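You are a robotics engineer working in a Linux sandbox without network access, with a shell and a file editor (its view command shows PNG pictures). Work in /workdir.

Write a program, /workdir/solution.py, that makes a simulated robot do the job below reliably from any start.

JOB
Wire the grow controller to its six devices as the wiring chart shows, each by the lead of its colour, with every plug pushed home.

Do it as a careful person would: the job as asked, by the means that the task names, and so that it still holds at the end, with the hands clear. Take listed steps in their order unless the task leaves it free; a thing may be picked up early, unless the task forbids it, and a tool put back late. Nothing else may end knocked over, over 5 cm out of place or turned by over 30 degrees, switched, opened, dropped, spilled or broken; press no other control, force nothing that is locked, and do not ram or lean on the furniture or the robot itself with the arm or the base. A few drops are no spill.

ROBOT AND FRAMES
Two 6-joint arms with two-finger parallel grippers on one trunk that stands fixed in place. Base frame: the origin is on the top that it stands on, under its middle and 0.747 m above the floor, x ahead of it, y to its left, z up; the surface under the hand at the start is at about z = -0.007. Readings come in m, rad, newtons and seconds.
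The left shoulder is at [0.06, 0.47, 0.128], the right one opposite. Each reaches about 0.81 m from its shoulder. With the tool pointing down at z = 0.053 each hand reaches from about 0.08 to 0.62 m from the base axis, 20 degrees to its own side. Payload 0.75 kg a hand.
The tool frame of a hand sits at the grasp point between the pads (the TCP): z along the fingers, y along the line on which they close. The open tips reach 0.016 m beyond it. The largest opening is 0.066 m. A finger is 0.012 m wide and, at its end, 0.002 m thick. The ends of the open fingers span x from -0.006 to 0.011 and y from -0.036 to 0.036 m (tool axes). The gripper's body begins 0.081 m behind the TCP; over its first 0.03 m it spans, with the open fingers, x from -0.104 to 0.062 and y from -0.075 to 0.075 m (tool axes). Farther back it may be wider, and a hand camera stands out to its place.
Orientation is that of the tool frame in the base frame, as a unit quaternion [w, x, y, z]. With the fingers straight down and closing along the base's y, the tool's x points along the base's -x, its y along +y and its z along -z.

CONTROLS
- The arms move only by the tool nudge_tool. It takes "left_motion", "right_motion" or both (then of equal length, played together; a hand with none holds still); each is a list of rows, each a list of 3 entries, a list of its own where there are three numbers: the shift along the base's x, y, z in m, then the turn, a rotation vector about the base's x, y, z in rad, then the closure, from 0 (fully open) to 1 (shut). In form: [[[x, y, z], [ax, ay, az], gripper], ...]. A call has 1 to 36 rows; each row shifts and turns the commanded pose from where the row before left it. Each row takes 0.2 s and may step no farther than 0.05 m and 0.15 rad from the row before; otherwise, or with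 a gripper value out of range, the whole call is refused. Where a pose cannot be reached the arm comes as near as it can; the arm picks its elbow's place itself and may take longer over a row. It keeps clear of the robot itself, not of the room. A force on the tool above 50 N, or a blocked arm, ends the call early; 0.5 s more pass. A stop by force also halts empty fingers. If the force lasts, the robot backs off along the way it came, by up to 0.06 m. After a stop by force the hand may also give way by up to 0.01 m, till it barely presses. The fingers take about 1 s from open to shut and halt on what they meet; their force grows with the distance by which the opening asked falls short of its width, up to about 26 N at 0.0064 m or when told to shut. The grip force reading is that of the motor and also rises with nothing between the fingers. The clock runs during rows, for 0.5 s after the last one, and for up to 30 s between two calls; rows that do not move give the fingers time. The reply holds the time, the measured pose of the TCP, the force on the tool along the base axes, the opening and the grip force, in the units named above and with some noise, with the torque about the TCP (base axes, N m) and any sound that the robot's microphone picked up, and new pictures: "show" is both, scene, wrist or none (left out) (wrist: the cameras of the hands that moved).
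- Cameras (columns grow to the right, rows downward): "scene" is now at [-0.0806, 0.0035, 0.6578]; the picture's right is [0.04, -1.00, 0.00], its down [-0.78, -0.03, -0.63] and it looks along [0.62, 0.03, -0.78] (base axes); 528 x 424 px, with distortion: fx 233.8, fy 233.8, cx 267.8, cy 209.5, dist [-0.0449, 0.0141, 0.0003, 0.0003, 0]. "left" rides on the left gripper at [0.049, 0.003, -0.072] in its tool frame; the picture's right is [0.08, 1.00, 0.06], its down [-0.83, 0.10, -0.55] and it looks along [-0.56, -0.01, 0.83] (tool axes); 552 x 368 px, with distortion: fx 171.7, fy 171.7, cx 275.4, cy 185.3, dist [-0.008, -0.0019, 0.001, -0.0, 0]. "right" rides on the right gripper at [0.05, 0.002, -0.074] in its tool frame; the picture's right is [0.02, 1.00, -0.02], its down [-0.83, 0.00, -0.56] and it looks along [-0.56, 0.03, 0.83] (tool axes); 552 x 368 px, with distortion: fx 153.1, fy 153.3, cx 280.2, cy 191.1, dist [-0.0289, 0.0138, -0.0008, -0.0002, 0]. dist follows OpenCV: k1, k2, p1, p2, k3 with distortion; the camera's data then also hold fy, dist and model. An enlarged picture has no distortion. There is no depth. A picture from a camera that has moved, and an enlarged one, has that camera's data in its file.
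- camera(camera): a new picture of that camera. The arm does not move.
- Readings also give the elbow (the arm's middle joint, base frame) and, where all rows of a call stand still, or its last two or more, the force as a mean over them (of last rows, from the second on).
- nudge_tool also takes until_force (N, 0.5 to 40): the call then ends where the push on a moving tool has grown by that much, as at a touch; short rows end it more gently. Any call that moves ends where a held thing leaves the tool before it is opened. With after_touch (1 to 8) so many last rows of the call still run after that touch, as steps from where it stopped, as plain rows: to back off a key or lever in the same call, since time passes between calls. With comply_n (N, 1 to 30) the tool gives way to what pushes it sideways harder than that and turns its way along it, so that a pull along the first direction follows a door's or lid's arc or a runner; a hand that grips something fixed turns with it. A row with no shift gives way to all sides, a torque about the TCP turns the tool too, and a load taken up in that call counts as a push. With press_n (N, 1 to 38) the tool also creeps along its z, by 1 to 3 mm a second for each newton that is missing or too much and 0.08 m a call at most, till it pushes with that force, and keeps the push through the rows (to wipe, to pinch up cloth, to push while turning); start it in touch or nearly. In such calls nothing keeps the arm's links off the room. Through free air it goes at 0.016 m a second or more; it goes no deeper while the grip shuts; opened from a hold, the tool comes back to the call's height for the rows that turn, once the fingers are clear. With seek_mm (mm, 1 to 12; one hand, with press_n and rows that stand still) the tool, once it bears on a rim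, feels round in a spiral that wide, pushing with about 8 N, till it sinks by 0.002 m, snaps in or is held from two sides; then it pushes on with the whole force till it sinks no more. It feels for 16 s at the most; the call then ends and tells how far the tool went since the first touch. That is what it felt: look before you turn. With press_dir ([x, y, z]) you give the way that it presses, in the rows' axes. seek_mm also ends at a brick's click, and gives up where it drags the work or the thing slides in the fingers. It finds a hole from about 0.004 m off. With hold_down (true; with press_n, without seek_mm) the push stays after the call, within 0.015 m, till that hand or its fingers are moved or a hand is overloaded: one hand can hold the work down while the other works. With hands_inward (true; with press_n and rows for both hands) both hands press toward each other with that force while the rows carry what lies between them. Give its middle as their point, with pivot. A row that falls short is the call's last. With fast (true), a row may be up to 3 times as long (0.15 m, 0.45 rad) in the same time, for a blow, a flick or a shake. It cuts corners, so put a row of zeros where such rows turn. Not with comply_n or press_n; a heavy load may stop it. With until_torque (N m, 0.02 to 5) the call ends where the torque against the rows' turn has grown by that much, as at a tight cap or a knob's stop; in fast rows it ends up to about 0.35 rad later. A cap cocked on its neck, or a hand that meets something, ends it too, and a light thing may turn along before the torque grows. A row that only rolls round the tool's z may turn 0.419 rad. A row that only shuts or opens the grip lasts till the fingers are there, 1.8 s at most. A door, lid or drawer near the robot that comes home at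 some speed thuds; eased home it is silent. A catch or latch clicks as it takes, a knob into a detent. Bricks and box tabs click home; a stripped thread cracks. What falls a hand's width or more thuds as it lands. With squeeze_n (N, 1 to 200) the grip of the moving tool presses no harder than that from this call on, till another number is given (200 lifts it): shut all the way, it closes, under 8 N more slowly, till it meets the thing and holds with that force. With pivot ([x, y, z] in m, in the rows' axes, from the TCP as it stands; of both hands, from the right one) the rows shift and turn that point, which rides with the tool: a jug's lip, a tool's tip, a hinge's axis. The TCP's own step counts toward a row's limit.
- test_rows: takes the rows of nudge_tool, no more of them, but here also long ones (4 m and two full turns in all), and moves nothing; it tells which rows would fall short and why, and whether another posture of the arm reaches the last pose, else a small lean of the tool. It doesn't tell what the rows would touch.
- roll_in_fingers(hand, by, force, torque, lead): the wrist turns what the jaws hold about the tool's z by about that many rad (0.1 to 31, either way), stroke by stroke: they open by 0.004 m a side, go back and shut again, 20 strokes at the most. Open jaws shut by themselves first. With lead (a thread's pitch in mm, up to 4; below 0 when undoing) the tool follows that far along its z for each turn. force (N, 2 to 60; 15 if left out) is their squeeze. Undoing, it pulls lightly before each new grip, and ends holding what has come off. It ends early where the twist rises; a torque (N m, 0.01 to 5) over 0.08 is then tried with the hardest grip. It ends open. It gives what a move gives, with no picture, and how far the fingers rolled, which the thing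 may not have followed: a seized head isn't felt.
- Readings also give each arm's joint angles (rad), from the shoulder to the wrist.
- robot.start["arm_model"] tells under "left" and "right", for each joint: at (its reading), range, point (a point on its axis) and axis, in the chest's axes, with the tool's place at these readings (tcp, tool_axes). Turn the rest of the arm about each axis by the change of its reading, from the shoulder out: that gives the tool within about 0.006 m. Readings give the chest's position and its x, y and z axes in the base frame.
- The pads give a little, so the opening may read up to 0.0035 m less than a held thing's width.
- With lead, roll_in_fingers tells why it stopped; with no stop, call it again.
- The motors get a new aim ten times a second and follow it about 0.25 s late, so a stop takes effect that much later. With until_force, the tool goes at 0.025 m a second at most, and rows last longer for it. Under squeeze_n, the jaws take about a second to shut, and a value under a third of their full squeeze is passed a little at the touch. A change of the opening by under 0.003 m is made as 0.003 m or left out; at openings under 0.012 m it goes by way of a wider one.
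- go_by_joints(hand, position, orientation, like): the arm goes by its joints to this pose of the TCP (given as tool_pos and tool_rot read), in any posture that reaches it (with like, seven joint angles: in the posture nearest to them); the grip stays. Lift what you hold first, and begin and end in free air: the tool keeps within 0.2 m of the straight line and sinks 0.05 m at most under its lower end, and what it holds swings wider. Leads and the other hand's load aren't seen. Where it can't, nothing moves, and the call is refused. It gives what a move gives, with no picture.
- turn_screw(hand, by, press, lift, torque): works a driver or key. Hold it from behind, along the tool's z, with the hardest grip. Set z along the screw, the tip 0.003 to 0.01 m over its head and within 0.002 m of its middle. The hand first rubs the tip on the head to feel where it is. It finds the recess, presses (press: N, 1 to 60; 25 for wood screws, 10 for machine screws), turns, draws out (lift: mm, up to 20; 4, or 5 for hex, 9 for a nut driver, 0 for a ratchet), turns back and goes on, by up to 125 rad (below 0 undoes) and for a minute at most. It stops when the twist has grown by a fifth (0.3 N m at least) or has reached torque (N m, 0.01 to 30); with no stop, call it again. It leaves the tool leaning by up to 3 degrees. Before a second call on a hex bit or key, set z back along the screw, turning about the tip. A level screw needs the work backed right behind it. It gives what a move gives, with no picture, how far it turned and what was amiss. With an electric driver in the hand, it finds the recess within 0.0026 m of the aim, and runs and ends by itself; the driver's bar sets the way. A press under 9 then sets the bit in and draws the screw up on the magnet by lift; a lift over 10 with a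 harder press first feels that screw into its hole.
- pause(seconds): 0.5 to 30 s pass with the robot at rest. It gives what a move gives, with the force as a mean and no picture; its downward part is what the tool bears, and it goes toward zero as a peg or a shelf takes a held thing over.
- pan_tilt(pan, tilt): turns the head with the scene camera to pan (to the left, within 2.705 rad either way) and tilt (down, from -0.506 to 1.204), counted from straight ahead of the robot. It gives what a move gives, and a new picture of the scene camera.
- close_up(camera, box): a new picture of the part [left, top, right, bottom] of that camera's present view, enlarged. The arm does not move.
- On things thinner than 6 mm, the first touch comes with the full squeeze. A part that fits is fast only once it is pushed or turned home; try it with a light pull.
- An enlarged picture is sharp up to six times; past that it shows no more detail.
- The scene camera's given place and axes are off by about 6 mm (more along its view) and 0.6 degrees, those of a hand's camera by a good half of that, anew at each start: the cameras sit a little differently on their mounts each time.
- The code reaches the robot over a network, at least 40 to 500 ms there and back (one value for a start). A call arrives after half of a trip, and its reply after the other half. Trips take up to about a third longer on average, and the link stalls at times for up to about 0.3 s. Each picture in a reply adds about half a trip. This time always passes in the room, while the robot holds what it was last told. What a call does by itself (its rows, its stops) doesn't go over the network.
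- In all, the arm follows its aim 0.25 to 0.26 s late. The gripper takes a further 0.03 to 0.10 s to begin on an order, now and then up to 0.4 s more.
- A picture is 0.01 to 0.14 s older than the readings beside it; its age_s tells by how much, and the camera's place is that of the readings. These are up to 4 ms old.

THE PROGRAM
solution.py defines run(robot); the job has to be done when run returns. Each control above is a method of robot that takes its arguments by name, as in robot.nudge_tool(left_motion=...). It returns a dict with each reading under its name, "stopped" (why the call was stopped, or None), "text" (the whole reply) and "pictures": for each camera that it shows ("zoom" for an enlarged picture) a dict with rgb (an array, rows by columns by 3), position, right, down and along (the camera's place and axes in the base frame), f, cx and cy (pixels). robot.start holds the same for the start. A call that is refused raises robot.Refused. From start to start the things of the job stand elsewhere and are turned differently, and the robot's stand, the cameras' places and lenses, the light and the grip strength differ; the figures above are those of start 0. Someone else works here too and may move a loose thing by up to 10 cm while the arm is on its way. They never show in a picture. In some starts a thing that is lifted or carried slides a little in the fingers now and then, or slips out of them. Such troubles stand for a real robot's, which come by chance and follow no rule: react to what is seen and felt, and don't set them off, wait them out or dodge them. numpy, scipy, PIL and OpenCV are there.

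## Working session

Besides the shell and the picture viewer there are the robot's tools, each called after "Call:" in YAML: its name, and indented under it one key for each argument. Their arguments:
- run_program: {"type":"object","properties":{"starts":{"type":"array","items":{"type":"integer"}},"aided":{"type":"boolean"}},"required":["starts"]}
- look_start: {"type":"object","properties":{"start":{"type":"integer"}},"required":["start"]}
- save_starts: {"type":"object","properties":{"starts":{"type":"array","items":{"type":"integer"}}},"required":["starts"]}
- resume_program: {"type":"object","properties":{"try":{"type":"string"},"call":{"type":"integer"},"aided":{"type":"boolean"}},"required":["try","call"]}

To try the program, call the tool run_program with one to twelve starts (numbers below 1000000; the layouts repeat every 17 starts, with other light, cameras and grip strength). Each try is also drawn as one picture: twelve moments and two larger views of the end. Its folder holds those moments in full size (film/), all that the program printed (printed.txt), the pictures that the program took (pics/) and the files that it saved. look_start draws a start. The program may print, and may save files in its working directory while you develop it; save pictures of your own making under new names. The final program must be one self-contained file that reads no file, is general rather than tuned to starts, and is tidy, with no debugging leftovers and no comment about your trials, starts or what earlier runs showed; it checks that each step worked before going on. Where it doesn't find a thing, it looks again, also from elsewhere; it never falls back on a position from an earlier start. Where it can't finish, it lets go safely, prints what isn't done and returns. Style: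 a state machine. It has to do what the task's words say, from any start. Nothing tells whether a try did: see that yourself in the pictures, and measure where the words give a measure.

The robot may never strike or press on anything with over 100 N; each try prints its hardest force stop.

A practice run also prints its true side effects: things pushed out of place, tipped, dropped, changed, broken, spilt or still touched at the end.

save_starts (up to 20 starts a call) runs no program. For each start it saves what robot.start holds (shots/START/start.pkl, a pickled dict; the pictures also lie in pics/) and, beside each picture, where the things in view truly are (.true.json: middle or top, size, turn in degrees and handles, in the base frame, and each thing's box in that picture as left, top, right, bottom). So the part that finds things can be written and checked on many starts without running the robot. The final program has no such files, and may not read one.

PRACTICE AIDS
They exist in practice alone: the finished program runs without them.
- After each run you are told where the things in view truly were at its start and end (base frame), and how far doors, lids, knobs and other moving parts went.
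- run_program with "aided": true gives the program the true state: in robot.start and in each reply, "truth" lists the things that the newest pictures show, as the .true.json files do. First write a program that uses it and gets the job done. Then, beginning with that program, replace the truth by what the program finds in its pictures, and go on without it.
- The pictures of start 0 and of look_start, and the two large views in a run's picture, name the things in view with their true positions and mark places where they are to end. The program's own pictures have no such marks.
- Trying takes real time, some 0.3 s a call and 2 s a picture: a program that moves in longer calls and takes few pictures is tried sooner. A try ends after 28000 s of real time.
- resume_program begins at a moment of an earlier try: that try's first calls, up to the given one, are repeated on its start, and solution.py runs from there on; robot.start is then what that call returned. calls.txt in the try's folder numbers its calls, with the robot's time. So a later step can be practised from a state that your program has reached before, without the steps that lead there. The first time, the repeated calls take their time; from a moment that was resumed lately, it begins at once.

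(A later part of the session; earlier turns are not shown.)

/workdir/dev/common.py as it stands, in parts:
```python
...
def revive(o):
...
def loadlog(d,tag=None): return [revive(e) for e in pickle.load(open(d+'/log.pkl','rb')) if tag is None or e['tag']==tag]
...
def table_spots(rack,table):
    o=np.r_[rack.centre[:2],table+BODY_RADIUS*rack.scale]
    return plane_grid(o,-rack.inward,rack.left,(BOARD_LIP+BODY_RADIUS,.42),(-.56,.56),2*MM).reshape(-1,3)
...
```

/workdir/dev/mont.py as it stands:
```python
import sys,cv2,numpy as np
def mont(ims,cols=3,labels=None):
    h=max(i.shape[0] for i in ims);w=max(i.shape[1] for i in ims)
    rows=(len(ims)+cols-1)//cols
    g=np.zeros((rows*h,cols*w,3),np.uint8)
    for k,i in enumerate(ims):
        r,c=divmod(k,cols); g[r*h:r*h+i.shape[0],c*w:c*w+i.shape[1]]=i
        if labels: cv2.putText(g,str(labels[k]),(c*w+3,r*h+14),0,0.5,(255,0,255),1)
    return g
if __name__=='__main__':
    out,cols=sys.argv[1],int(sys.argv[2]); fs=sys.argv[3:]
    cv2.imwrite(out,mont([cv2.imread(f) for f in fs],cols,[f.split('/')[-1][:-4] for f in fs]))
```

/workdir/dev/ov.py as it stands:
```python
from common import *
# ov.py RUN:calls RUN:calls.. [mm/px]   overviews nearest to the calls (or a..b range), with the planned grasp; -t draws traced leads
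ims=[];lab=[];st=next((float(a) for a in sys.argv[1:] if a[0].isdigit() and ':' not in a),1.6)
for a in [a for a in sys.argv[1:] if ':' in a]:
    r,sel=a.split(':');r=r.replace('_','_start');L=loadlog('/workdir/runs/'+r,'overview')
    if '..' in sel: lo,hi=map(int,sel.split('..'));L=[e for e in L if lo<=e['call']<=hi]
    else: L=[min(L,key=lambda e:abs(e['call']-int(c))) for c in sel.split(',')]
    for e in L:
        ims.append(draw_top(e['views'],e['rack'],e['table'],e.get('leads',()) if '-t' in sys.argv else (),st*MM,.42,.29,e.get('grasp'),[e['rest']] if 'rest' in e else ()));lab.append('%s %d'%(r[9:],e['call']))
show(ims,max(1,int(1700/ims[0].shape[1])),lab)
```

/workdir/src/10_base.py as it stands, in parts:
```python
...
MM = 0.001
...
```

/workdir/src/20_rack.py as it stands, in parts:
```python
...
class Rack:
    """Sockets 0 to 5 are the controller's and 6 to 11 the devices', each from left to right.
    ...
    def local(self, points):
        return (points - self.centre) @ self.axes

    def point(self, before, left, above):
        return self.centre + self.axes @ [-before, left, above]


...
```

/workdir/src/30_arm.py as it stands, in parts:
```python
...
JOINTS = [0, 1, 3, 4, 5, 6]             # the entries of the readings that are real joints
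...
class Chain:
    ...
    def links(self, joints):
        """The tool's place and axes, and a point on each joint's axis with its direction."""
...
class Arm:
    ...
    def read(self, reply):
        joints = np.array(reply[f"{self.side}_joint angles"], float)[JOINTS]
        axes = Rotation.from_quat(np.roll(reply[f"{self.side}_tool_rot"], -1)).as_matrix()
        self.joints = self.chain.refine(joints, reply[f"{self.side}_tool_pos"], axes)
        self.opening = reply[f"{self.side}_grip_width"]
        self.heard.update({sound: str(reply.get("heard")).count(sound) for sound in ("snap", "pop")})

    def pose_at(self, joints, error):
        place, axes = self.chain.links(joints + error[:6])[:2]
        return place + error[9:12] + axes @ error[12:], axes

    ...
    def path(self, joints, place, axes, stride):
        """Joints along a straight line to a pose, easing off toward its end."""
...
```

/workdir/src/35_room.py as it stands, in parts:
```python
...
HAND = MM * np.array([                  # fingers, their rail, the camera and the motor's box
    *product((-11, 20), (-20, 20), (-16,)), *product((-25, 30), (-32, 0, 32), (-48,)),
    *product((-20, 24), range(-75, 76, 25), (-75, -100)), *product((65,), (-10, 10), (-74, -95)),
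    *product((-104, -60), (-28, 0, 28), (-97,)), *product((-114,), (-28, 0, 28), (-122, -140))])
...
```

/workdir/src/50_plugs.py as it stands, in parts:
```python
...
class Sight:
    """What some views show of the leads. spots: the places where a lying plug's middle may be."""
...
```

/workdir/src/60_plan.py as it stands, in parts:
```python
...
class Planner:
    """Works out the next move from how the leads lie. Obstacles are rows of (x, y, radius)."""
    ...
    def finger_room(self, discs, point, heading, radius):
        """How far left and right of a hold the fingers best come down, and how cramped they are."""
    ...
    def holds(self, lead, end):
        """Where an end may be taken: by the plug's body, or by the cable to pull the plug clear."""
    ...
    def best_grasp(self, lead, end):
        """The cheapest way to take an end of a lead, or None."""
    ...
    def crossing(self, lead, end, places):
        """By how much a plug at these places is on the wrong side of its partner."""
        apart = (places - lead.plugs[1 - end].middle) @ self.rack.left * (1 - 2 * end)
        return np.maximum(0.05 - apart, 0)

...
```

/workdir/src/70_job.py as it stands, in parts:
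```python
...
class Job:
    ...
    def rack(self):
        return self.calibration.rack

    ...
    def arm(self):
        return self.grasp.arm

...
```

View /workdir/dev/m.png

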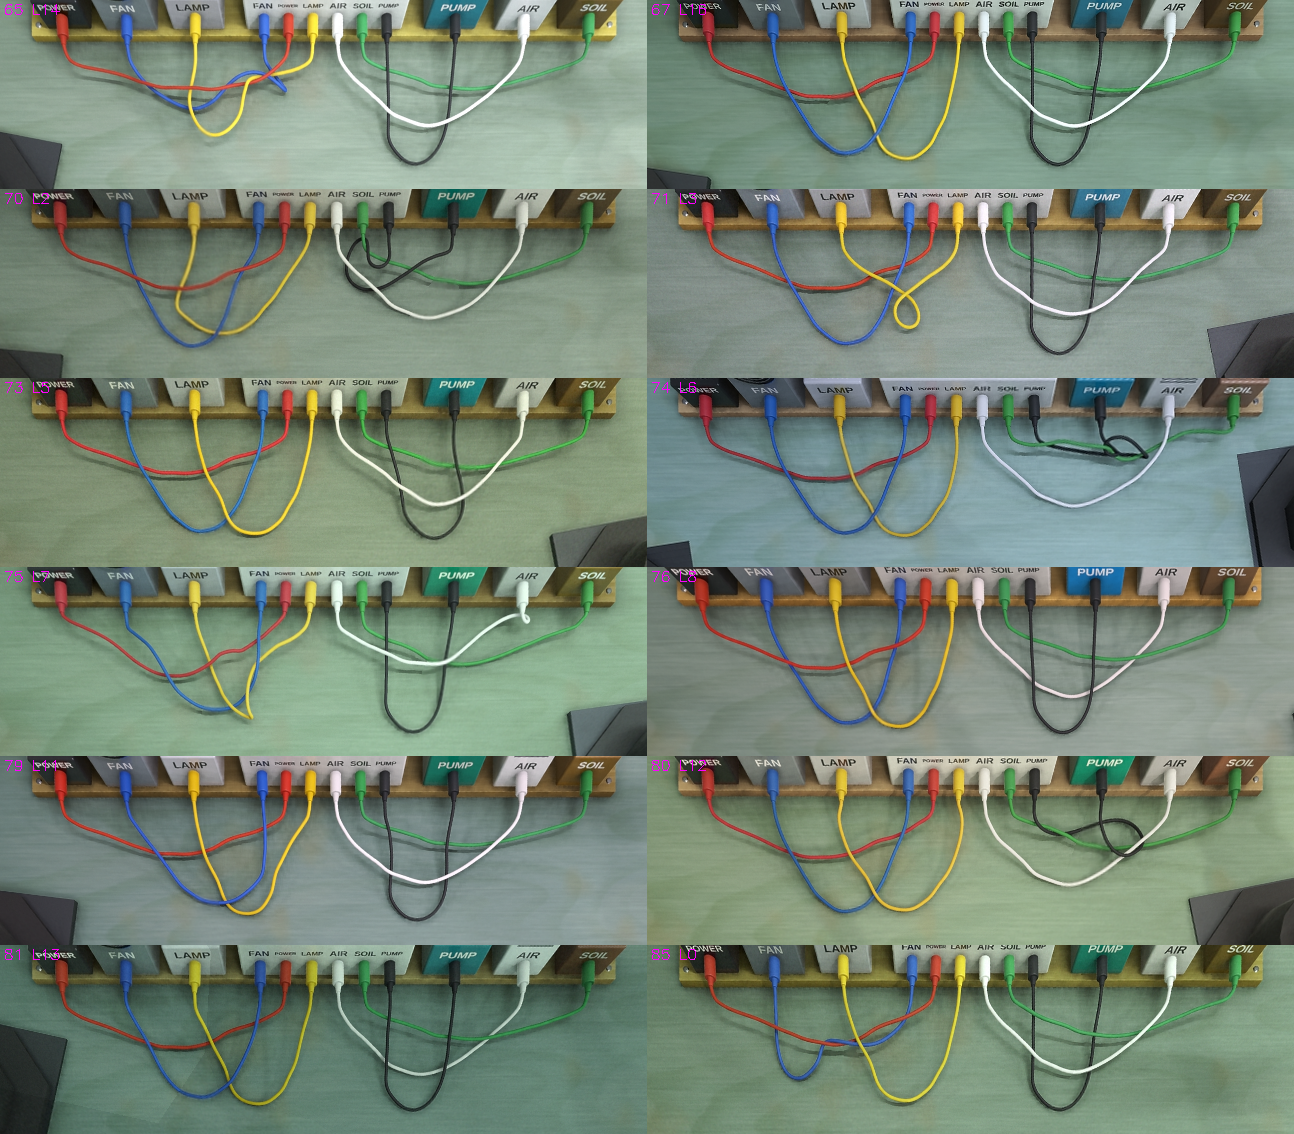

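```bash
cd /workdir && grep -h STOP runs/02[456]_*/log.txt | sed 's/.*STOP //; s/[0-9.]\+/N/g' | sort | uniq -c; grep STOP runs/026_*/log.txt | cut -c10-170; python dev/ov.py 026_81:298,337,353 026_70:333 026_75:268,661 026_79:288 026_80:112,177 026_67:282 1.3 2>&1 | tail -3
```

```text
      8 stopped in row N (left hand): the arm was blocked (upper arm on something outside); the commanded pose is now the measured one
      1 stopped in row N (left hand): the arm was blocked; the commanded pose is now the measured one
     27 stopped in row N (left hand): the force on the tool passed its limit at N N (the readings are from after the stop); the commanded pose is now the measured one
      8 stopped in row N (left hand): the held thing left the tool; the commanded pose is now the measured one
      7 stopped in row N (right hand): the force on the tool passed its limit at N N (the readings are from after the stop); the commanded pose is now the measured one
     12 stopped in row N (right hand): the held thing left the tool; the commanded pose is now the measured one
start65/log.txt:  [487] STOP stopped in row 11 (left hand): the force on the tool passed its limit at 52 N (the readings are from after the stop); the commanded 
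start67/log.txt:  [300] STOP stopped in row 2 (right hand): the force on the tool passed its limit at 50 N (the readings are from after the stop); the commanded 
start67/log.txt:  [303] STOP stopped in row 4 (right hand): the force on the tool passed its limit at 50 N (the readings are from after the stop); the commanded 
start70/log.txt:  [341] STOP stopped in row 8 (left hand): the held thing left the tool; the commanded pose is now the measured one
start70/log.txt:  [477] STOP stopped in row 3 (right hand): the held thing left the tool; the commanded pose is now the measured one
start75/log.txt:  [275] STOP stopped in row 3 (right hand): the held thing left the tool; the commanded pose is now the measured one
start75/log.txt:  [488] STOP stopped in row 3 (left hand): the held thing left the tool; the commanded pose is now the measured one
start75/log.txt:  [594] STOP stopped in row 3 (right hand): the held thing left the tool; the commanded pose is now the measured one
start75/log.txt:  [669] STOP stopped in row 5 (right hand): the force on the tool passed its limit at 50 N (the readings are from after the stop); the commanded 
start75/log.txt:  [670] STOP stopped in row 15 (right hand): the force on the tool passed its limit at 50 N (the readings are from after the stop); the commanded
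start76/log.txt:  [539] STOP stopped in row 3 (left hand): the force on the tool passed its limit at 50 N (the readings are from after the stop); the commanded p
start79/log.txt:  [295] STOP stopped in row 2 (left hand): the held thing left the tool; the commanded pose is now the measured one
start81/log.txt:  [338] STOP stopped in row 13 (left hand): the arm was blocked; the commanded pose is now the measured one
start81/log.txt:  [346] STOP stopped in row 14 (left hand): the arm was blocked (upper arm on something outside); the commanded pose is now the measured one
```

View /workdir/dev/m.png

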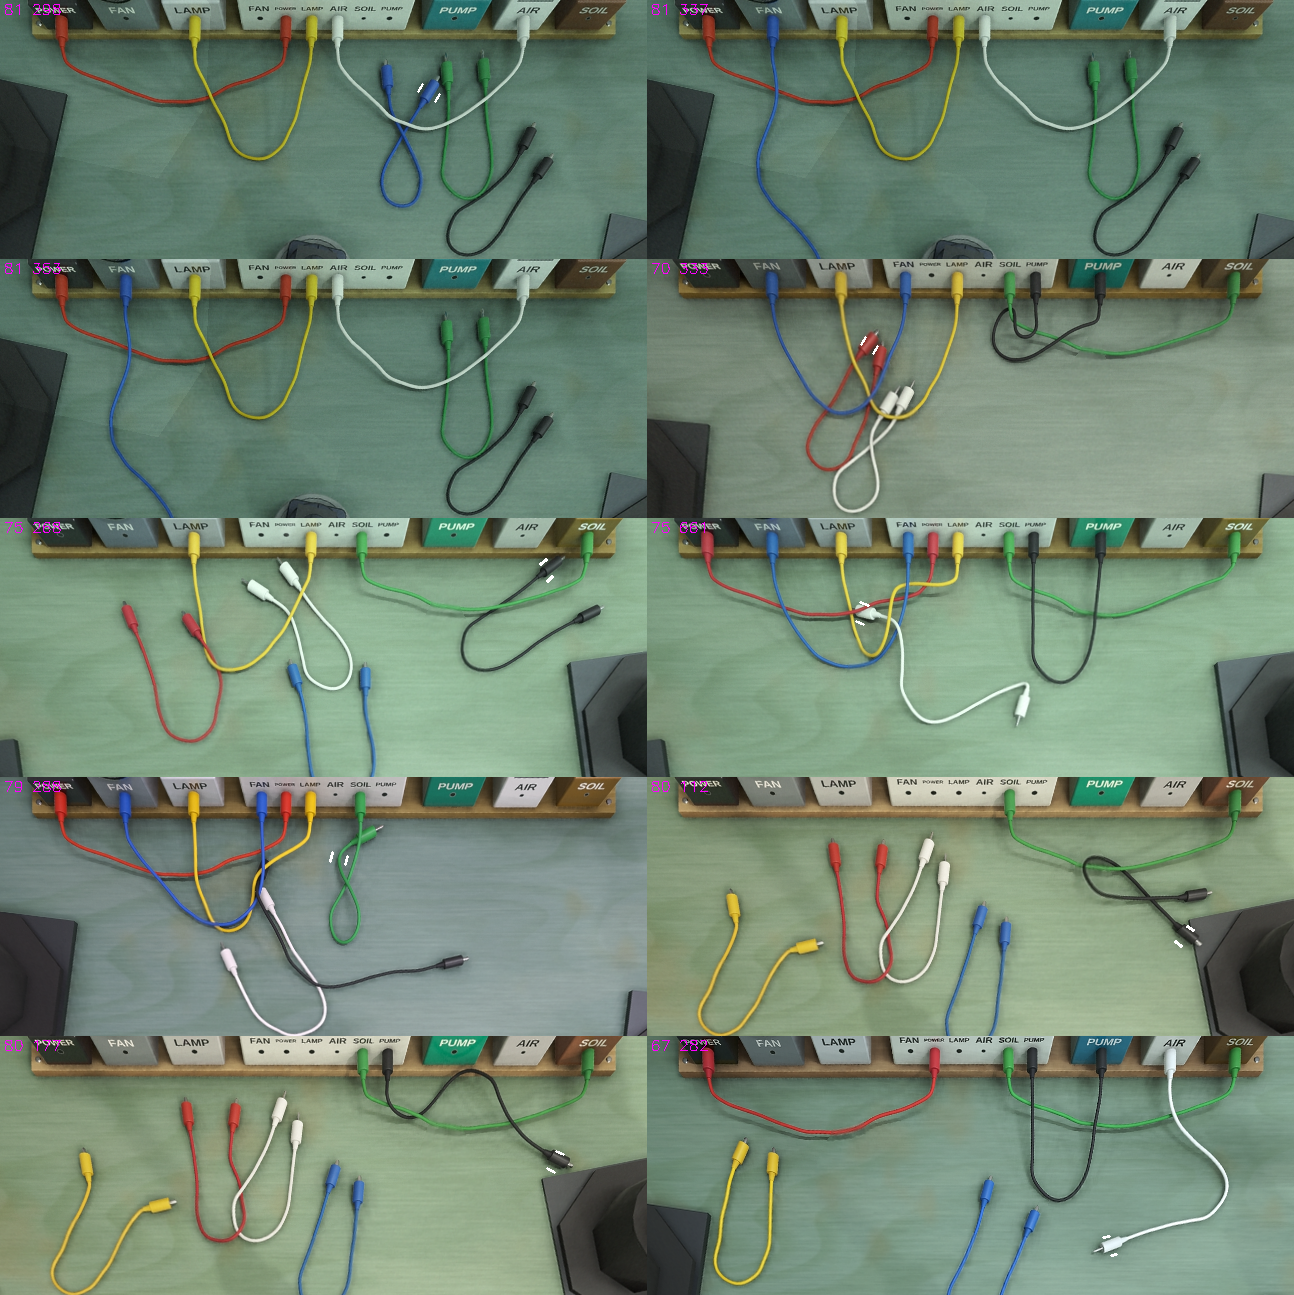

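```bash
cd /workdir && cat > /tmp/a.py <<'E'
import sys;sys.path.insert(0,'/workdir/dev')
from common import *
for d in sorted(glob.glob('runs/02[456]_start*')):
    if 'blocked' not in open(d+'/log.txt').read(): continue
    L=loadlog(d);ov=None
    for i,e in enumerate(L):
        if e['tag']=='overview': ov=e
        if e['tag']=='call' and 'blocked' in str(e['r']['stopped']):
            r=e['r'];arm=ov['arms'][0];rack=ov['rack'];q=np.array(r['left_joint angles'])[JOINTS]
            p=arm.chain.links(q+arm.error[:6])
            print(d,e['call'],q,'tool',rack.local(p[0])/MM,'elbow',rack.local(p[2][2])/MM,'shoulder',rack.local(p[2][1])/MM)
L=loadlog('runs/026_start80')
for e in L:
    if 112<e['call']<=120 or 177<e['call']<=184:
        if e['tag']=='move': print(e['call'],e['err'],e['q'])
        if e['tag']=='call' and e['name']=='nudge_tool': print('    ',[l for l in e['r']['text'].split('\n') if not l.startswith(('left','right','time','chest','head'))])
E
python /tmp/a.py; sed -n '/^108-112/,/^129-/p;/^173-177/,/^193/p' runs/026_start80/log.txt | cut -c1-170
```

```text
runs/024_start47 79 [ 1.19 -0.55  2.65 -0.41  0.99  1.61] tool [-58.32 312.11  41.62] elbow [-169.25  564.84  381.52] shoulder [-152.09  460.39   94.55]
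runs/024_start47 124 [ 1.18 -0.55  2.65 -0.4   1.01  1.63] tool [-58.26 315.91  42.37] elbow [-170.92  564.55  381.52] shoulder [-152.09  460.39   94.55]
runs/024_start47 142 [ 1.23 -0.55  2.65 -0.41  1.01  1.66] tool [-64.96 312.36  42.84] elbow [-165.27  565.41  381.52] shoulder [-152.09  460.39   94.55]
runs/024_start47 160 [ 1.17 -0.55  2.67 -0.41  0.99  1.58] tool [-56.89 319.58  37.19] elbow [-171.86  564.38  381.52] shoulder [-152.09  460.39   94.55]
runs/024_start47 178 [ 1.23 -0.55  2.65 -0.41  1.    1.65] tool [-63.75 311.08  42.07] elbow [-165.59  565.37  381.52] shoulder [-152.09  460.39   94.55]
runs/024_start47 196 [ 1.16 -0.55  2.65 -0.41  0.98  1.59] tool [-53.84 314.13  42.17] elbow [-173.01  564.74  381.3 ] shoulder [-152.09  460.39   94.55]
runs/024_start48 544 [ 0.79 -0.59  2.48 -0.36  1.04  1.12] tool [-54.77 328.41  93.55] elbow [-285.16  561.41  375.06] shoulder [-219.24  463.87   92.76]
runs/026_start81 338 [ 0.97 -0.56  2.13  0.15  1.47 -0.21] tool [-104.5   259.15  185.17] elbow [-192.75  562.46  378.86] shoulder [-151.81  460.24   93.51]
runs/026_start81 346 [ 1.02 -0.56  2.13  0.15  1.46 -0.23] tool [-111.48  255.49  184.15] elbow [-187.95  562.75  379.41] shoulder [-151.81  460.24   93.51]
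     []
     []
114 [-1.62  0.17  4.4 ] [ 0.92 -0.59  2.65  0.03  1.11 -2.9 ]
     []
116 [-1.29  0.73 10.15] [ 0.9  -0.57  2.68  0.04  1.06 -2.91]
     []
117 [-0.8   1.05 26.62] [ 0.9  -0.56  2.68  0.04  1.05 -2.91]
     []
118 [-0.8   1.05 45.62] [ 0.9  -0.56  2.68  0.04  1.05 -2.91]
     []
     []
     []
178 [-1.19 -1.14  3.64] [ 0.58 -0.55  2.64  0.02  1.09  2.87]
     []
180 [-0.11  0.75 -1.11] [ 0.57 -0.51  2.69  0.04  0.97  2.78]
     []
181 [-0.34 -1.21  8.59] [ 0.56 -0.49  2.71  0.03  0.93  2.77]
     []
182 [ 0.14 -0.98 26.8 ] [ 0.56 -0.49  2.71  0.03  0.92  2.77]
     []
     []
108-112 176s choose>approach R bla0>5 (161 -281) h-128 c2.5 VIA | off -1 open 24 tilt -0 roll 0 sc 0.66 order bla,whi,red,blu,yel
113-115 190s approach>pick moved (1.5 -0.9 0.0) sc 0.72
116-120 196s pick>let_go TROUBLE the fingers did not get the black plug alone w-8.6
121-123 208s let_go>choose 
124-128 208s choose>approach R bla0>5 (161 -281) h-128 c3.1 DRAW | off -29 open 19 tilt 20 roll 0 sc 0.67 order bla,whi,red,blu,yel
129-131 221s approach>draw moved (0.0 0.0 0.0) sc 0.67
173-177 305s choose>approach R bla1>9 (117 -304) h-118 c2.5 VIA | off -1 open 24 tilt -0 roll 0 sc 0.78 order bla,whi,red,blu,yel
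178-179 316s approach>pick moved (0.5 -0.1 -0.0) sc 0.76
180-184 323s pick>let_go TROUBLE the fingers did not get the black plug alone w-9.0
185-187 333s let_go>choose 
188-192 333s choose>approach R bla1>9 (117 -304) h-118 c4.2 VIA | off 4 open 24 tilt -0 roll 0 sc 0.79 order bla,whi,red,blu,yel
193-194 344s approach>pick moved (0.6 -0.1 -0.0) sc 0.79
```

```bash
cd /workdir && python dev/ov.py 026_75:661 0.6 -t | tail -3; cat > /tmp/a.py <<'E'
import sys;sys.path.insert(0,'/workdir/dev')
import os;os.system('cp dev/m.png /tmp/m1.png')
from common import *
e=[e for e in loadlog('runs/026_start75','overview') if e['call']==661][0]
rack=Rack(e['rack'].shape);S=Sight(e['views'],table_spots(rack,e['table']),rack.scale)
P=Planner(e['arms'],rack,S,e['leads'],[]);lead=e['grasp'].lead
for end in(0,1):
    print(end,[('%.1f+%.1f'%(c,P.finger_room(d,h,hd,.007 if dr is None else .0043)[1])) for h,hd,d,dr,c in P.holds(lead,end)])
    g=P.best_grasp(lead,end);print(g.cost,g.draw,P.crossing(lead,end,rack.sockets[g.socket]))
E
python /tmp/a.py
```

```text
0 ['0.1+0.0', '0.4+0.0', '0.3+0.0', '7.1+0.0', '7.2+0.0', '7.4+2.0', '7.6+6.8', '7.8+8.9', '7.9+13.0', '8.1+16.9', '8.2+20.9', '8.9+30.4', '9.1+23.2', '9.2+21.5']
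0.06666666666666667 None 0.20091798829153606
1 ['0.1+21.7', '0.4+21.7', '0.3+16.2', '7.1+3084.6', '7.2+2615.4', '7.4+2201.6', '7.6+1821.7', '7.8+1439.8', '7.9+1105.6', '8.1+813.4', '8.2+566.6', '8.4+371.8', '8.6+218.1', '8.8+105.4', '8.9+33.8', '9.1+7.6', '9.2+13.8']
16.429055088125345 None 0.0
```

View /tmp/m1.png

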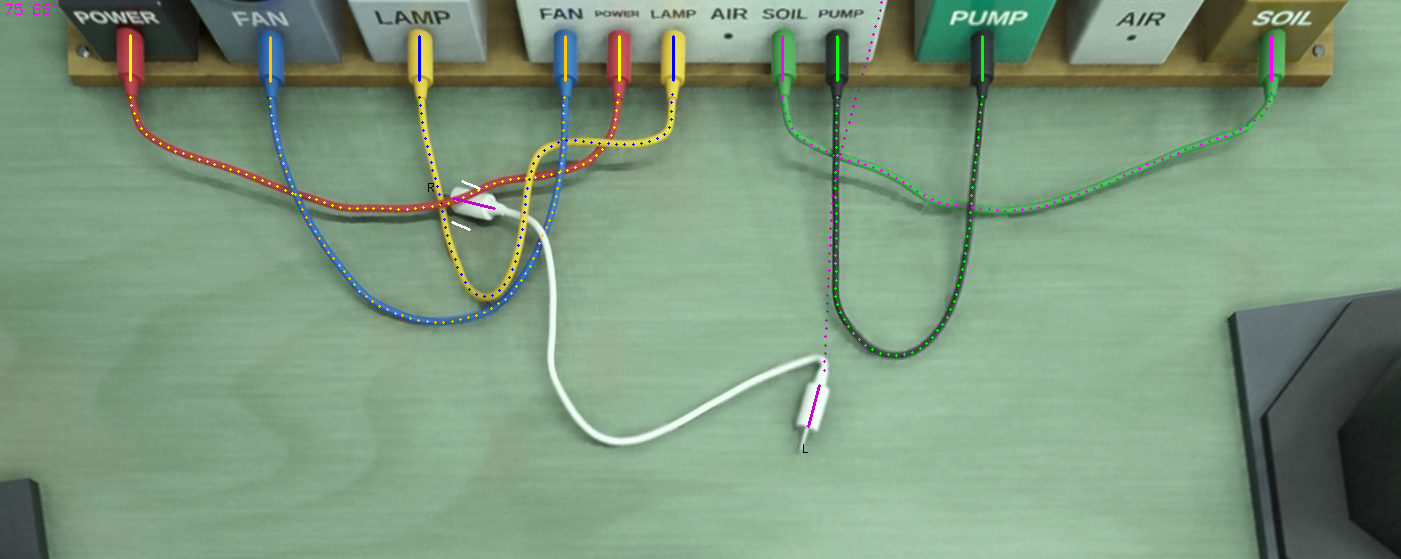

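```bash
cd /workdir && cat > /tmp/a.py <<'E'
import sys;sys.path.insert(0,'/workdir/dev')
from common import *
for d in sorted(glob.glob('runs/02[456]_start*')):
    L=pickle.load(open(d+'/log.pkl','rb'));ov=None
    for e in L:
        if e['tag']=='overview': ov=e;arms=None
        if e['tag']=='call': r=e['r']
        if e['tag']=='move' and ov:
            arms=arms or revive(ov['arms']);arm=arms[e['side']=='right'];p,a=arm.pose_at(e['q'],arm.error);H=p+HAND@a.T
            rad=np.linalg.norm((H-arm.chain.point[0])[:,:2],axis=1);k=np.argmin(rad+np.maximum(H[:,2]-.17,0))
            if np.linalg.norm(e['err'])>12 or rad[k]<.13 and H[k,2]<.17: print(d[5:],e['call'],e['side'],'err',e['err'].round(0),'nearest r %.0f z %.0f'%(rad[k]/MM,H[k,2]/MM),HAND[k]/MM,'F',np.round(r[e['side']+'_wrist_force']),'J2 %.2f J3 %.2f'%tuple(e['q'][1:3]))
print(arm.chain.point[:3],arm.chain.low,arm.chain.high)
E
python /tmp/a.py; python - <<'E'
import cv2
a=cv2.imread('/workdir/runs/026_start80/film.png');print(a.shape);h=a.shape[0]
cv2.imwrite('/workdir/dev/m.png',a[int(h*.55):])
E
```

```text
024_start47 442 left err [-0.  1.  0.] nearest r 123 z 156 [-114.   28. -122.] F [ 2. -1.  8.] J2 -0.12 J3 2.45
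024_start47 443 left err [ 0. -0.  1.] nearest r 123 z 138 [-114.   28. -122.] F [ 2.  5. 18.] J2 -0.07 J3 2.47
024_start47 518 left err [ 1. -8. 16.] nearest r 400 z 91 [ 65.  10. -95.] F [-4. -2. 19.] J2 0.40 J3 1.77
024_start47 533 left err [-0. -7. 15.] nearest r 400 z 109 [  24.   75. -100.] F [-2. -5. 21.] J2 0.41 J3 1.75
024_start47 548 left err [-2. -8. 11.] nearest r 401 z 106 [  24.   75. -100.] F [-3. -1. 16.] J2 0.42 J3 1.74
024_start49 254 right err [0. 2. 4.] nearest r 117 z 165 [  24.  -75. -100.] F [ 7. 10.  0.] J2 -0.56 J3 2.64
024_start53 279 right err [-3.  1. 54.] nearest r 41 z 177 [ 24. -75. -75.] F [ 1. -6.  8.] J2 -0.83 J3 2.64
024_start53 288 right err [-3.  2. 59.] nearest r 39 z 182 [ 24. -75. -75.] F [ 3. -5.  8.] J2 -0.84 J3 2.63
024_start53 297 right err [-4.  1. 65.] nearest r 29 z 204 [-20. -75. -75.] F [ 2. -5.  8.] J2 -0.82 J3 2.60
024_start53 306 right err [-5.  2. 60.] nearest r 40 z 182 [ 24. -75. -75.] F [ 3. -4.  7.] J2 -0.83 J3 2.63
024_start53 347 left err [40. 16. 53.] nearest r 517 z 149 [ 24.  75. -75.] F [-3. 13. -1.] J2 1.10 J3 0.27
024_start53 350 left err [ -3.   1. -19.] nearest r 502 z 179 [ 24.  75. -75.] F [-0.  4. -6.] J2 1.03 J3 0.30
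024_start53 351 left err [ 3. -4. 22.] nearest r 238 z 318 [ 20.  20. -16.] F [ 1. -3. -8.] J2 -0.30 J3 1.63
024_start54 446 left err [-0.  0.  3.] nearest r 106 z 116 [  24.  -75. -100.] F [15. -2. -6.] J2 -0.37 J3 2.73
024_start54 462 right err [1. 2. 5.] nearest r 106 z 168 [  24.  -75. -100.] F [10.  9. -1.] J2 -0.63 J3 2.68
024_start54 464 right err [-2. -1. -4.] nearest r 120 z 129 [  24.  -75. -100.] F [-12.  -5.   1.] J2 -0.47 J3 2.75
024_start55 311 right err [1. 1. 4.] nearest r 122 z 138 [ 24. -75. -75.] F [ 1. 14. -0.] J2 -0.37 J3 2.52
024_start55 313 right err [ 0. -1. -0.] nearest r 119 z 127 [  24.  -75. -100.] F [ 0. 10. -3.] J2 -0.28 J3 2.60
024_start55 315 right err [-1.  0. -0.] nearest r 121 z 128 [  24.  -75. -100.] F [-0. 12. -3.] J2 -0.28 J3 2.59
024_start55 316 right err [-1.  0.  0.] nearest r 122 z 128 [  24.  -75. -100.] F [-1. 10.  0.] J2 -0.28 J3 2.59
024_start55 457 left err [-2.  1.  4.] nearest r 117 z 129 [ 24.  75. -75.] F [-1. -2.  8.] J2 -0.34 J3 2.55
024_start55 459 left err [-0. -0.  0.] nearest r 119 z 110 [ 24.  75. -75.] F [-1. -2.  7.] J2 -0.29 J3 2.58
024_start55 460 left err [ 0.  0. -0.] nearest r 118 z 92 [ 24.  75. -75.] F [ 1. -2.  8.] J2 -0.24 J3 2.61
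024_start55 461 left err [0. 0. 1.] nearest r 118 z 74 [ 24.  75. -75.] F [-1. -1. 14.] J2 -0.17 J3 2.64
024_start55 463 left err [-1.  1.  0.] nearest r 116 z 140 [ 24.  75. -75.] F [ 0.  1. -9.] J2 -0.38 J3 2.53
024_start55 565 left err [25.  6. 11.] nearest r 228 z 122 [  24.   75. -100.] F [30. 14. 10.] J2 0.04 J3 2.27
024_start56 254 right err [ 2.  0. 15.] nearest r 236 z 310 [ 20. -20. -16.] F [ -1.   0. -10.] J2 -0.30 J3 1.67
024_start56 454 left err [-1. -3. 14.] nearest r 513 z 106 [  24.   75. -100.] F [-2.  2. 13.] J2 0.84 J3 0.99
024_start57 374 right err [1. 2. 4.] nearest r 77 z 168 [  24.  -75. -100.] F [ 3. 13. -1.] J2 -0.60 J3 2.65
024_start57 376 right err [-1. -2. -3.] nearest r 86 z 133 [  24.  -75. -100.] F [ -8. -10.   2.] J2 -0.48 J3 2.72
024_start57 378 right err [-1.  0. -1.] nearest r 93 z 135 [  24.  -75. -100.] F [ -9. -10.   0.] J2 -0.47 J3 2.71
024_start57 379 right err [-0. -1.  0.] nearest r 93 z 136 [  24.  -75. -100.] F [-9. -9.  1.] J2 -0.48 J3 2.71
024_start57 380 right err [0. 0. 0.] nearest r 94 z 136 [  24.  -75. -100.] F [ -9. -10.   0.] J2 -0.47 J3 2.70
024_start57 381 right err [-3.  1. -0.] nearest r 96 z 136 [  24.  -75. -100.] F [-16.  -9.   5.] J2 -0.47 J3 2.70
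024_start61 214 right err [1. 1. 5.] nearest r 64 z 151 [  24.  -75. -100.] F [ 2.  7. -1.] J2 -0.63 J3 2.75
024_start61 216 right err [-0. -1. -3.] nearest r 79 z 118 [  24.  -75. -100.] F [-8. -8.  0.] J2 -0.48 J3 2.81
024_start61 218 right err [ 0.  1. -0.] nearest r 87 z 119 [  24.  -75. -100.] F [-7. -6.  0.] J2 -0.48 J3 2.80
024_start61 219 right err [-0. -0. -0.] nearest r 92 z 118 [  24.  -75. -100.] F [-11.  -7.   2.] J2 -0.47 J3 2.80
024_start61 246 right err [2. 2. 2.] nearest r 78 z 110 [  24.  -75. -100.] F [ 8. 12. -5.] J2 -0.44 J3 2.81
024_start61 264 right err [1. 0. 4.] nearest r 73 z 162 [  24.  -75. -100.] F [ 7. 10.  0.] J2 -0.64 J3 2.70
024_start61 266 right err [-1. -1. -2.] nearest r 89 z 128 [  24.  -75. -100.] F [-8. -7. -1.] J2 -0.49 J3 2.75
024_start61 268 right err [-0. -0. -0.] nearest r 97 z 128 [  24.  -75. -100.] F [-9. -7. -1.] J2 -0.48 J3 2.74
024_start61 269 right err [-1.  0. -0.] nearest r 103 z 129 [  24.  -75. -100.] F [-10.  -5.  -1.] J2 -0.46 J3 2.73
025_start47 79 left err [-1. -1.  3.] nearest r 98 z 163 [  24.   75. -100.] F [  4. -12.  -2.] J2 -0.49 J3 2.61
025_start47 81 left err [ 0. -0.  1.] nearest r 85 z 131 [  24.   75. -100.] F [  4. -12.  -0.] J2 -0.50 J3 2.74
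025_start47 83 left err [-1.  1. -3.] nearest r 92 z 129 [  24.   75. -100.] F [-8.  7.  2.] J2 -0.47 J3 2.74
025_start47 84 left err [0. 1. 0.] nearest r 92 z 131 [  24.   75. -100.] F [-9.  6.  1.] J2 -0.49 J3 2.74
025_start47 85 left err [1. 1. 0.] nearest r 92 z 131 [  24.   75. -100.] F [-8.  7.  1.] J2 -0.48 J3 2.74
025_start47 86 left err [-4. -1. -2.] nearest r 95 z 130 [  24.   75. -100.] F [-17.   6.   4.] J2 -0.47 J3 2.73
025_start55 287 right err [0. 2. 4.] nearest r 123 z 138 [ 24. -75. -75.] F [ 2. 13. -2.] J2 -0.36 J3 2.52
025_start55 289 right err [ 1. -1.  0.] nearest r 120 z 127 [  24.  -75. -100.] F [ 1. 13. -4.] J2 -0.27 J3 2.60
025_start55 291 right err [-1.  0. -0.] nearest r 121 z 126 [  24.  -75. -100.] F [ 1. 11. -6.] J2 -0.28 J3 2.60
025_start55 292 right err [-1. -0. -1.] nearest r 121 z 126 [  24.  -75. -100.] F [-6.  6. -0.] J2 -0.27 J3 2.60
025_start55 579 left err [ 0. -1.  3.] nearest r 99 z 90 [ 65. -10. -95.] F [  3. -13.  -5.] J2 -0.49 J3 2.84
025_start58 388 right err [1. 1. 5.] nearest r 123 z 158 [  24.  -75. -100.] F [8. 8. 0.] J2 -0.54 J3 2.66
025_start59 221 left err [ 4. -5. 13.] nearest r 347 z 69 [ 65. -10. -95.] F [ 2. -4. 16.] J2 0.26 J3 2.09
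025_start61 153 right err [0. 1. 7.] nearest r 74 z 163 [  24.  -75. -100.] F [6. 7. 2.] J2 -0.64 J3 2.70
025_start61 155 right err [-1. -2. -4.] nearest r 90 z 126 [  24.  -75. -100.] F [-9. -8. -0.] J2 -0.48 J3 2.76
025_start61 157 right err [-0.  2. -0.] nearest r 99 z 128 [  24.  -75. -100.] F [-8. -7. -0.] J2 -0.46 J3 2.74
025_start61 158 right err [-1. -0. -0.] nearest r 97 z 128 [  24.  -75. -100.] F [-9. -7. -2.] J2 -0.48 J3 2.75
025_start61 159 right err [-2.  0. -0.] nearest r 103 z 128 [  24.  -75. -100.] F [-11.  -6.   3.] J2 -0.46 J3 2.74
025_start61 177 right err [-2. -0.  4.] nearest r 114 z 133 [ 65. -10. -95.] F [-1.  2.  8.] J2 -0.59 J3 2.72
025_start61 179 right err [ 1. -0. -0.] nearest r 115 z 114 [ 65. -10. -95.] F [-0.  0.  9.] J2 -0.52 J3 2.75
025_start61 180 right err [-1.  1. -1.] nearest r 115 z 96 [ 65. -10. -95.] F [0. 2. 9.] J2 -0.45 J3 2.79
025_start61 181 right err [2. 4. 5.] nearest r 117 z 81 [ 65. -10. -95.] F [-11.   4.  29.] J2 -0.38 J3 2.81
025_start61 183 right err [-1. -2. -0.] nearest r 104 z 143 [ 65. -10. -95.] F [  3.   0. -11.] J2 -0.65 J3 2.71
025_start63 96 right err [1. 0. 4.] nearest r 104 z 147 [ 65. -10. -95.] F [10.  8.  2.] J2 -0.67 J3 2.70
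025_start63 98 right err [-2. -0. -3.] nearest r 116 z 109 [ 65. -10. -95.] F [-12.  -3.   2.] J2 -0.50 J3 2.76
025_start63 100 right err [1. 0. 0.] nearest r 128 z 115 [ 65. -10. -95.] F [-10.  -1.   1.] J2 -0.45 J3 2.71
025_start63 119 right err [-0. -1. -0.] nearest r 95 z 160 [-104.  -28.  -97.] F [-1.  1.  7.] J2 -0.17 J3 2.53
025_start63 120 right err [0. 0. 2.] nearest r 93 z 169 [-114.  -28. -122.] F [-2. -3. 20.] J2 -0.12 J3 2.56
025_start63 168 right err [ 0. -1.  1.] nearest r 128 z 160 [-104.  -28.  -97.] F [-0.  2.  7.] J2 -0.06 J3 2.40
025_start63 169 right err [-0. -1.  2.] nearest r 128 z 170 [-114.  -28. -122.] F [-1. -2. 18.] J2 -0.00 J3 2.42
025_start63 278 left err [ -1.   1. -13.] nearest r 463 z 181 [-104.   28.  -97.] F [  4. -11.   5.] J2 0.91 J3 0.74
025_start63 494 right err [ 1. -0.  2.] nearest r 129 z 116 [  24.  -75. -100.] F [ 0. -0.  9.] J2 -0.30 J3 2.62
025_start63 495 right err [ 1. -0.  2.] nearest r 128 z 100 [  24.  -75. -100.] F [ 0. -0. 16.] J2 -0.26 J3 2.66
025_start64 79 left err [ 2. -1.  2.] nearest r 99 z 162 [  24.   75. -100.] F [  3. -12.  -3.] J2 -0.48 J3 2.60
025_start64 81 left err [0. 1. 1.] nearest r 83 z 131 [  24.   75. -100.] F [-7.  6.  0.] J2 -0.50 J3 2.74
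025_start64 83 left err [-1. -1. -2.] nearest r 90 z 129 [  24.   75. -100.] F [-8.  6.  1.] J2 -0.47 J3 2.73
025_start64 84 left err [1. 1. 0.] nearest r 90 z 130 [  24.   75. -100.] F [-9.  6.  1.] J2 -0.49 J3 2.73
025_start64 85 left err [-1.  0. -1.] nearest r 89 z 130 [  24.   75. -100.] F [-7.  5.  0.] J2 -0.48 J3 2.73
025_start64 86 left err [-2. -1. -0.] nearest r 94 z 130 [  24.   75. -100.] F [-19.   6.   8.] J2 -0.47 J3 2.72
025_start64 91 left err [-0.  0.  0.] nearest r 90 z 131 [  24.   75. -100.] F [-8.  6.  1.] J2 -0.48 J3 2.73
025_start64 92 left err [ 1. -1.  0.] nearest r 91 z 130 [  24.   75. -100.] F [-9.  6.  1.] J2 -0.48 J3 2.73
025_start64 93 left err [-1. -1. -1.] nearest r 91 z 130 [  24.   75. -100.] F [-6.  4. -1.] J2 -0.47 J3 2.73
025_start64 94 left err [-3.  0. -1.] nearest r 93 z 129 [  24.   75. -100.] F [-24.  10.  11.] J2 -0.47 J3 2.73
025_start64 99 left err [ 0.  0. -1.] nearest r 90 z 130 [  24.   75. -100.] F [-9.  6. -1.] J2 -0.49 J3 2.73
025_start64 100 left err [-1.  0. -0.] nearest r 90 z 131 [  24.   75. -100.] F [-7.  6.  1.] J2 -0.49 J3 2.73
025_start64 101 left err [-2. -1. -1.] nearest r 95 z 132 [  24.   75. -100.] F [-11.   6.  -2.] J2 -0.47 J3 2.72
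025_start64 273 right err [  0.  -2. -14.] nearest r 580 z 117 [ 65.  10. -95.] F [ -2. -24.  -5.] J2 1.04 J3 0.50
025_start64 274 right err [-116.   98.   53.] nearest r 555 z 170 [  24.  -75. -100.] F [1. 5. 2.] J2 1.11 J3 0.26
025_start66 221 right err [2. 3. 4.] nearest r 117 z 166 [  24.  -75. -100.] F [ 6. 11.  1.] J2 -0.56 J3 2.64
026_start65 460 left err [ 2. -1.  8.] nearest r 121 z 170 [  24.   75. -100.] F [  9. -11.  -1.] J2 -0.50 J3 2.60
026_start70 282 left err [ -2.  -0. -25.] nearest r 503 z 173 [ 24.  75. -75.] F [  2. -14.  -2.] J2 1.06 J3 0.26
026_start70 283 left err [ 4. -1. 28.] nearest r 238 z 323 [ 20.  20. -16.] F [ 0. -1. -8.] J2 -0.29 J3 1.61
026_start71 141 left err [ -1.   3. -15.] nearest r 519 z 107 [  24.   75. -100.] F [  5. -36.   2.] J2 1.05 J3 0.60
026_start71 142 left err [ 2. -3. 14.] nearest r 521 z 117 [  24.   75. -100.] F [  7. -41.  -2.] J2 1.00 J3 0.64
026_start71 144 left err [ 0. -6. 14.] nearest r 509 z 210 [ 24.  75. -75.] F [ 0.  2. -8.] J2 0.96 J3 0.32
026_start71 236 left err [ 2. -2. 13.] nearest r 338 z 176 [  24.   75. -100.] F [ 11. -14.  -1.] J2 0.15 J3 1.90
026_start71 313 right err [1. 2. 4.] nearest r 109 z 167 [  24.  -75. -100.] F [ 8. 10.  3.] J2 -0.62 J3 2.67
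026_start71 315 right err [-2. -1. -3.] nearest r 125 z 131 [  24.  -75. -100.] F [-11.  -4.   0.] J2 -0.46 J3 2.73
026_start74 339 right err [ 1. -2. -0.] nearest r 85 z 134 [  24.  -75. -100.] F [-7. -8.  1.] J2 -0.49 J3 2.73
026_start74 341 right err [-2.  3.  3.] nearest r 80 z 112 [  24.  -75. -100.] F [-3. 15. -3.] J2 -0.38 J3 2.79
026_start74 342 right err [ 7. -1. -1.] nearest r 83 z 109 [  24.  -75. -100.] F [-3. 12. -5.] J2 -0.37 J3 2.80
026_start74 343 right err [3. 1. 0.] nearest r 81 z 109 [  24.  -75. -100.] F [-2. 12. -2.] J2 -0.37 J3 2.80
026_start74 344 right err [2. 1. 1.] nearest r 83 z 110 [  24.  -75. -100.] F [-2.  7.  1.] J2 -0.37 J3 2.80
026_start74 359 right err [ 5. -2.  2.] nearest r 84 z 114 [  24.  -75. -100.] F [ 2. -7. -5.] J2 -0.35 J3 2.73
026_start74 361 right err [ 7.  2. 11.] nearest r 205 z 112 [  24.  -75. -100.] F [ 5. -8. 39.] J2 0.01 J3 2.35
026_start74 379 right err [ 0.  1. -0.] nearest r 77 z 115 [  24.  -75. -100.] F [-2. 15. -3.] J2 -0.39 J3 2.78
026_start74 381 right err [-1. -0.  0.] nearest r 80 z 117 [  24.  -75. -100.] F [-1. 13. -3.] J2 -0.43 J3 2.79
026_start74 382 right err [-2. -0. -3.] nearest r 84 z 116 [  24.  -75. -100.] F [-11.   0.  -1.] J2 -0.41 J3 2.78
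026_start74 387 right err [ 1. -1. -0.] nearest r 81 z 117 [  24.  -75. -100.] F [-2.  6. -6.] J2 -0.42 J3 2.78
026_start74 388 right err [-1.  2.  0.] nearest r 82 z 117 [  24.  -75. -100.] F [-4.  5. -1.] J2 -0.42 J3 2.78
026_start74 389 right err [-0. -0.  0.] nearest r 81 z 117 [  24.  -75. -100.] F [-2.  6. -2.] J2 -0.42 J3 2.78
026_start74 390 right err [-0. -0. -1.] nearest r 85 z 117 [  24.  -75. -100.] F [ -6. -10.   1.] J2 -0.42 J3 2.78
026_start75 171 right err [1. 2. 3.] nearest r 124 z 157 [  24.  -75. -100.] F [7. 7. 1.] J2 -0.54 J3 2.66
026_start75 337 right err [ -2.  -3. -11.] nearest r 368 z 180 [ 24. -75. -75.] F [ 0. -0. -9.] J2 0.31 J3 1.56
026_start75 596 right err [0. 5. 3.] nearest r 130 z 104 [  24.  -75. -100.] F [ 0. 11. -7.] J2 -0.19 J3 2.61
026_start75 671 right err [ 11. -12.   1.] nearest r 501 z 97 [ 65. -10. -95.] F [ 5. -6.  7.] J2 0.73 J3 1.16
026_start75 672 right err [11. -9.  1.] nearest r 503 z 81 [ 65. -10. -95.] F [  2. -26.  13.] J2 0.75 J3 1.17
026_start75 674 right err [-11.   9.  -3.] nearest r 517 z 172 [ 65. -10. -74.] F [-0. -0. -8.] J2 0.67 J3 0.93
026_start75 687 left err [38.  3.  9.] nearest r 346 z 111 [  24.   75. -100.] F [ 30. -19.  -4.] J2 0.38 J3 1.80
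026_start75 689 left err [-37.  -1. -11.] nearest r 341 z 182 [ 24.  75. -75.] F [-0. -1. -8.] J2 0.24 J3 1.66
026_start79 79 left err [-1. -1.  4.] nearest r 130 z 158 [  24.   75. -100.] F [ 9. -9. -3.] J2 -0.51 J3 2.64
026_start80 91 right err [1. 1. 3.] nearest r 106 z 148 [ 65. -10. -95.] F [11.  9.  1.] J2 -0.66 J3 2.70
026_start80 93 right err [-1. -2. -1.] nearest r 118 z 111 [ 65. -10. -95.] F [-11.  -2.   1.] J2 -0.50 J3 2.75
026_start80 95 right err [-0.  0. -0.] nearest r 126 z 111 [ 65. -10. -95.] F [-12.  -2.   0.] J2 -0.47 J3 2.73
026_start80 114 right err [-2.  0.  4.] nearest r 38 z 169 [-104.   28.  -97.] F [-1. -1. 10.] J2 -0.59 J3 2.65
026_start80 116 right err [-1.  1. 10.] nearest r 38 z 159 [-104.   28.  -97.] F [-2. -1.  9.] J2 -0.57 J3 2.68
026_start80 117 right err [-1.  1. 27.] nearest r 38 z 157 [-104.   28.  -97.] F [-2. -1.  9.] J2 -0.56 J3 2.68
026_start80 118 right err [-1.  1. 46.] nearest r 38 z 157 [-104.   28.  -97.] F [-3. -1.  9.] J2 -0.56 J3 2.68
026_start80 122 right err [-1.  1. 44.] nearest r 39 z 281 [-104.   28.  -97.] F [ 1.  4. -9.] J2 -0.70 J3 2.33
026_start80 133 right err [-1.  1. -0.] nearest r 103 z 160 [-104.   28.  -97.] F [1. 1. 7.] J2 -0.11 J3 2.47
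026_start80 134 right err [0. 0. 1.] nearest r 103 z 170 [-114.   28. -122.] F [ 2.  3. 13.] J2 -0.05 J3 2.48
026_start80 136 right err [-1. -3. -0.] nearest r 130 z 151 [-104.   28.  -97.] F [-9. -7.  0.] J2 -0.00 J3 2.38
026_start80 149 right err [-0.  0. -0.] nearest r 101 z 160 [-104.   28.  -97.] F [ 1. -0.  8.] J2 -0.12 J3 2.47
026_start80 150 right err [ 0. -0.  1.] nearest r 100 z 169 [-114.   28. -122.] F [ 1.  2. 17.] J2 -0.06 J3 2.49
026_start80 178 right err [-1. -1.  4.] nearest r 45 z 168 [-104.  -28.  -97.] F [-2.  0. 10.] J2 -0.55 J3 2.64
026_start80 180 right err [-0.  1. -1.] nearest r 40 z 170 [-114.  -28. -122.] F [ 0. -0.  8.] J2 -0.51 J3 2.69
026_start80 181 right err [-0. -1.  9.] nearest r 40 z 162 [-114.  -28. -122.] F [-0. -2.  9.] J2 -0.49 J3 2.71
026_start80 182 right err [ 0. -1. 27.] nearest r 40 z 161 [-114.  -28. -122.] F [ 0. -2.  9.] J2 -0.49 J3 2.71
026_start80 186 right err [-0. -1. 26.] nearest r 47 z 259 [-104.  -28.  -97.] F [ 3.  1. -8.] J2 -0.70 J3 2.39
026_start80 193 right err [-1.  1.  4.] nearest r 41 z 168 [-104.  -28.  -97.] F [-2. -0.  8.] J2 -0.57 J3 2.65
026_start80 196 right err [-0. -0. 17.] nearest r 37 z 170 [-114.  -28. -122.] F [-3. -1. 10.] J2 -0.54 J3 2.71
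026_start80 197 right err [-0. -0. 36.] nearest r 38 z 170 [-114.  -28. -122.] F [-4. -0.  8.] J2 -0.53 J3 2.71
026_start80 201 right err [ 0.  0. 35.] nearest r 44 z 269 [-104.  -28.  -97.] F [ 4.  1. -8.] J2 -0.71 J3 2.36
026_start80 208 right err [-2.  1.  3.] nearest r 119 z 141 [ 65.  10. -74.] F [-0. -0.  7.] J2 -0.43 J3 2.56
026_start80 210 right err [ 1. -0.  0.] nearest r 120 z 145 [ 65.  10. -95.] F [ 1. -0.  8.] J2 -0.38 J3 2.60
026_start80 211 right err [-1.  0. -1.] nearest r 120 z 105 [ 65.  10. -74.] F [-1. -0.  8.] J2 -0.32 J3 2.63
026_start80 212 right err [ 1. -1.  1.] nearest r 120 z 109 [ 65.  10. -95.] F [ 0. -2. 16.] J2 -0.26 J3 2.66
026_start80 226 right err [ 1. -0. -0.] nearest r 39 z 159 [-114.   28. -122.] F [-0.  0.  9.] J2 -0.41 J3 2.71
026_start80 227 right err [-0. -0. 12.] nearest r 38 z 170 [-114.   28. -140.] F [ 0. -1.  9.] J2 -0.40 J3 2.72
026_start80 580 right err [-0. -1.  3.] nearest r 57 z 167 [-104.   28.  -97.] F [-2.  1.  8.] J2 -0.50 J3 2.61
026_start80 583 right err [ 1. -1. -0.] nearest r 45 z 153 [-114.   28. -122.] F [-1.  0.  9.] J2 -0.41 J3 2.70
026_start80 584 right err [0. 0. 9.] nearest r 44 z 161 [-114.   28. -140.] F [ 0. -0.  9.] J2 -0.38 J3 2.72
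026_start80 586 right err [-0. -1.  8.] nearest r 72 z 160 [-114.   28. -122.] F [-10.  -6.   2.] J2 -0.33 J3 2.60
026_start80 598 right err [-1.  1. -0.] nearest r 89 z 160 [-104.   28.  -97.] F [1. 1. 8.] J2 -0.15 J3 2.51
026_start80 599 right err [-0. -1.  2.] nearest r 87 z 170 [-114.   28. -122.] F [-4. -1. 21.] J2 -0.10 J3 2.54
026_start81 79 left err [ 1. -1.  3.] nearest r 98 z 162 [  24.   75. -100.] F [  6. -10.  -2.] J2 -0.49 J3 2.61
026_start81 81 left err [ 0. -0. -0.] nearest r 85 z 131 [  24.   75. -100.] F [  3. -11.  -2.] J2 -0.50 J3 2.74
026_start81 83 left err [-1.  1. -2.] nearest r 90 z 130 [  24.   75. -100.] F [-8.  7.  1.] J2 -0.48 J3 2.74
026_start81 84 left err [ 1.  1. -1.] nearest r 92 z 130 [  24.   75. -100.] F [-9.  7.  1.] J2 -0.48 J3 2.74
026_start81 85 left err [-2. -1. -0.] nearest r 95 z 131 [  24.   75. -100.] F [-17.   7.  10.] J2 -0.47 J3 2.72
026_start81 246 left err [-0.  1.  0.] nearest r 119 z 169 [-114.    0. -122.] F [-1. -2.  7.] J2 -0.20 J3 2.44
026_start81 247 left err [-0. -1.  1.] nearest r 120 z 152 [-114.    0. -122.] F [ 2. -0.  8.] J2 -0.15 J3 2.47
026_start81 248 left err [1. 0. 1.] nearest r 119 z 133 [-114.    0. -122.] F [-0. -1. 12.] J2 -0.09 J3 2.49
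[[0.06 0.47 0.08]
 [0.06 0.47 0.13]
 [0.12 0.42 0.43]] [-3.05 -1.82  0.03 -3.05 -1.83 -3.05] [3.05 1.22 3.11 3.05 2.2  3.05]
(1000, 1280, 3)
```

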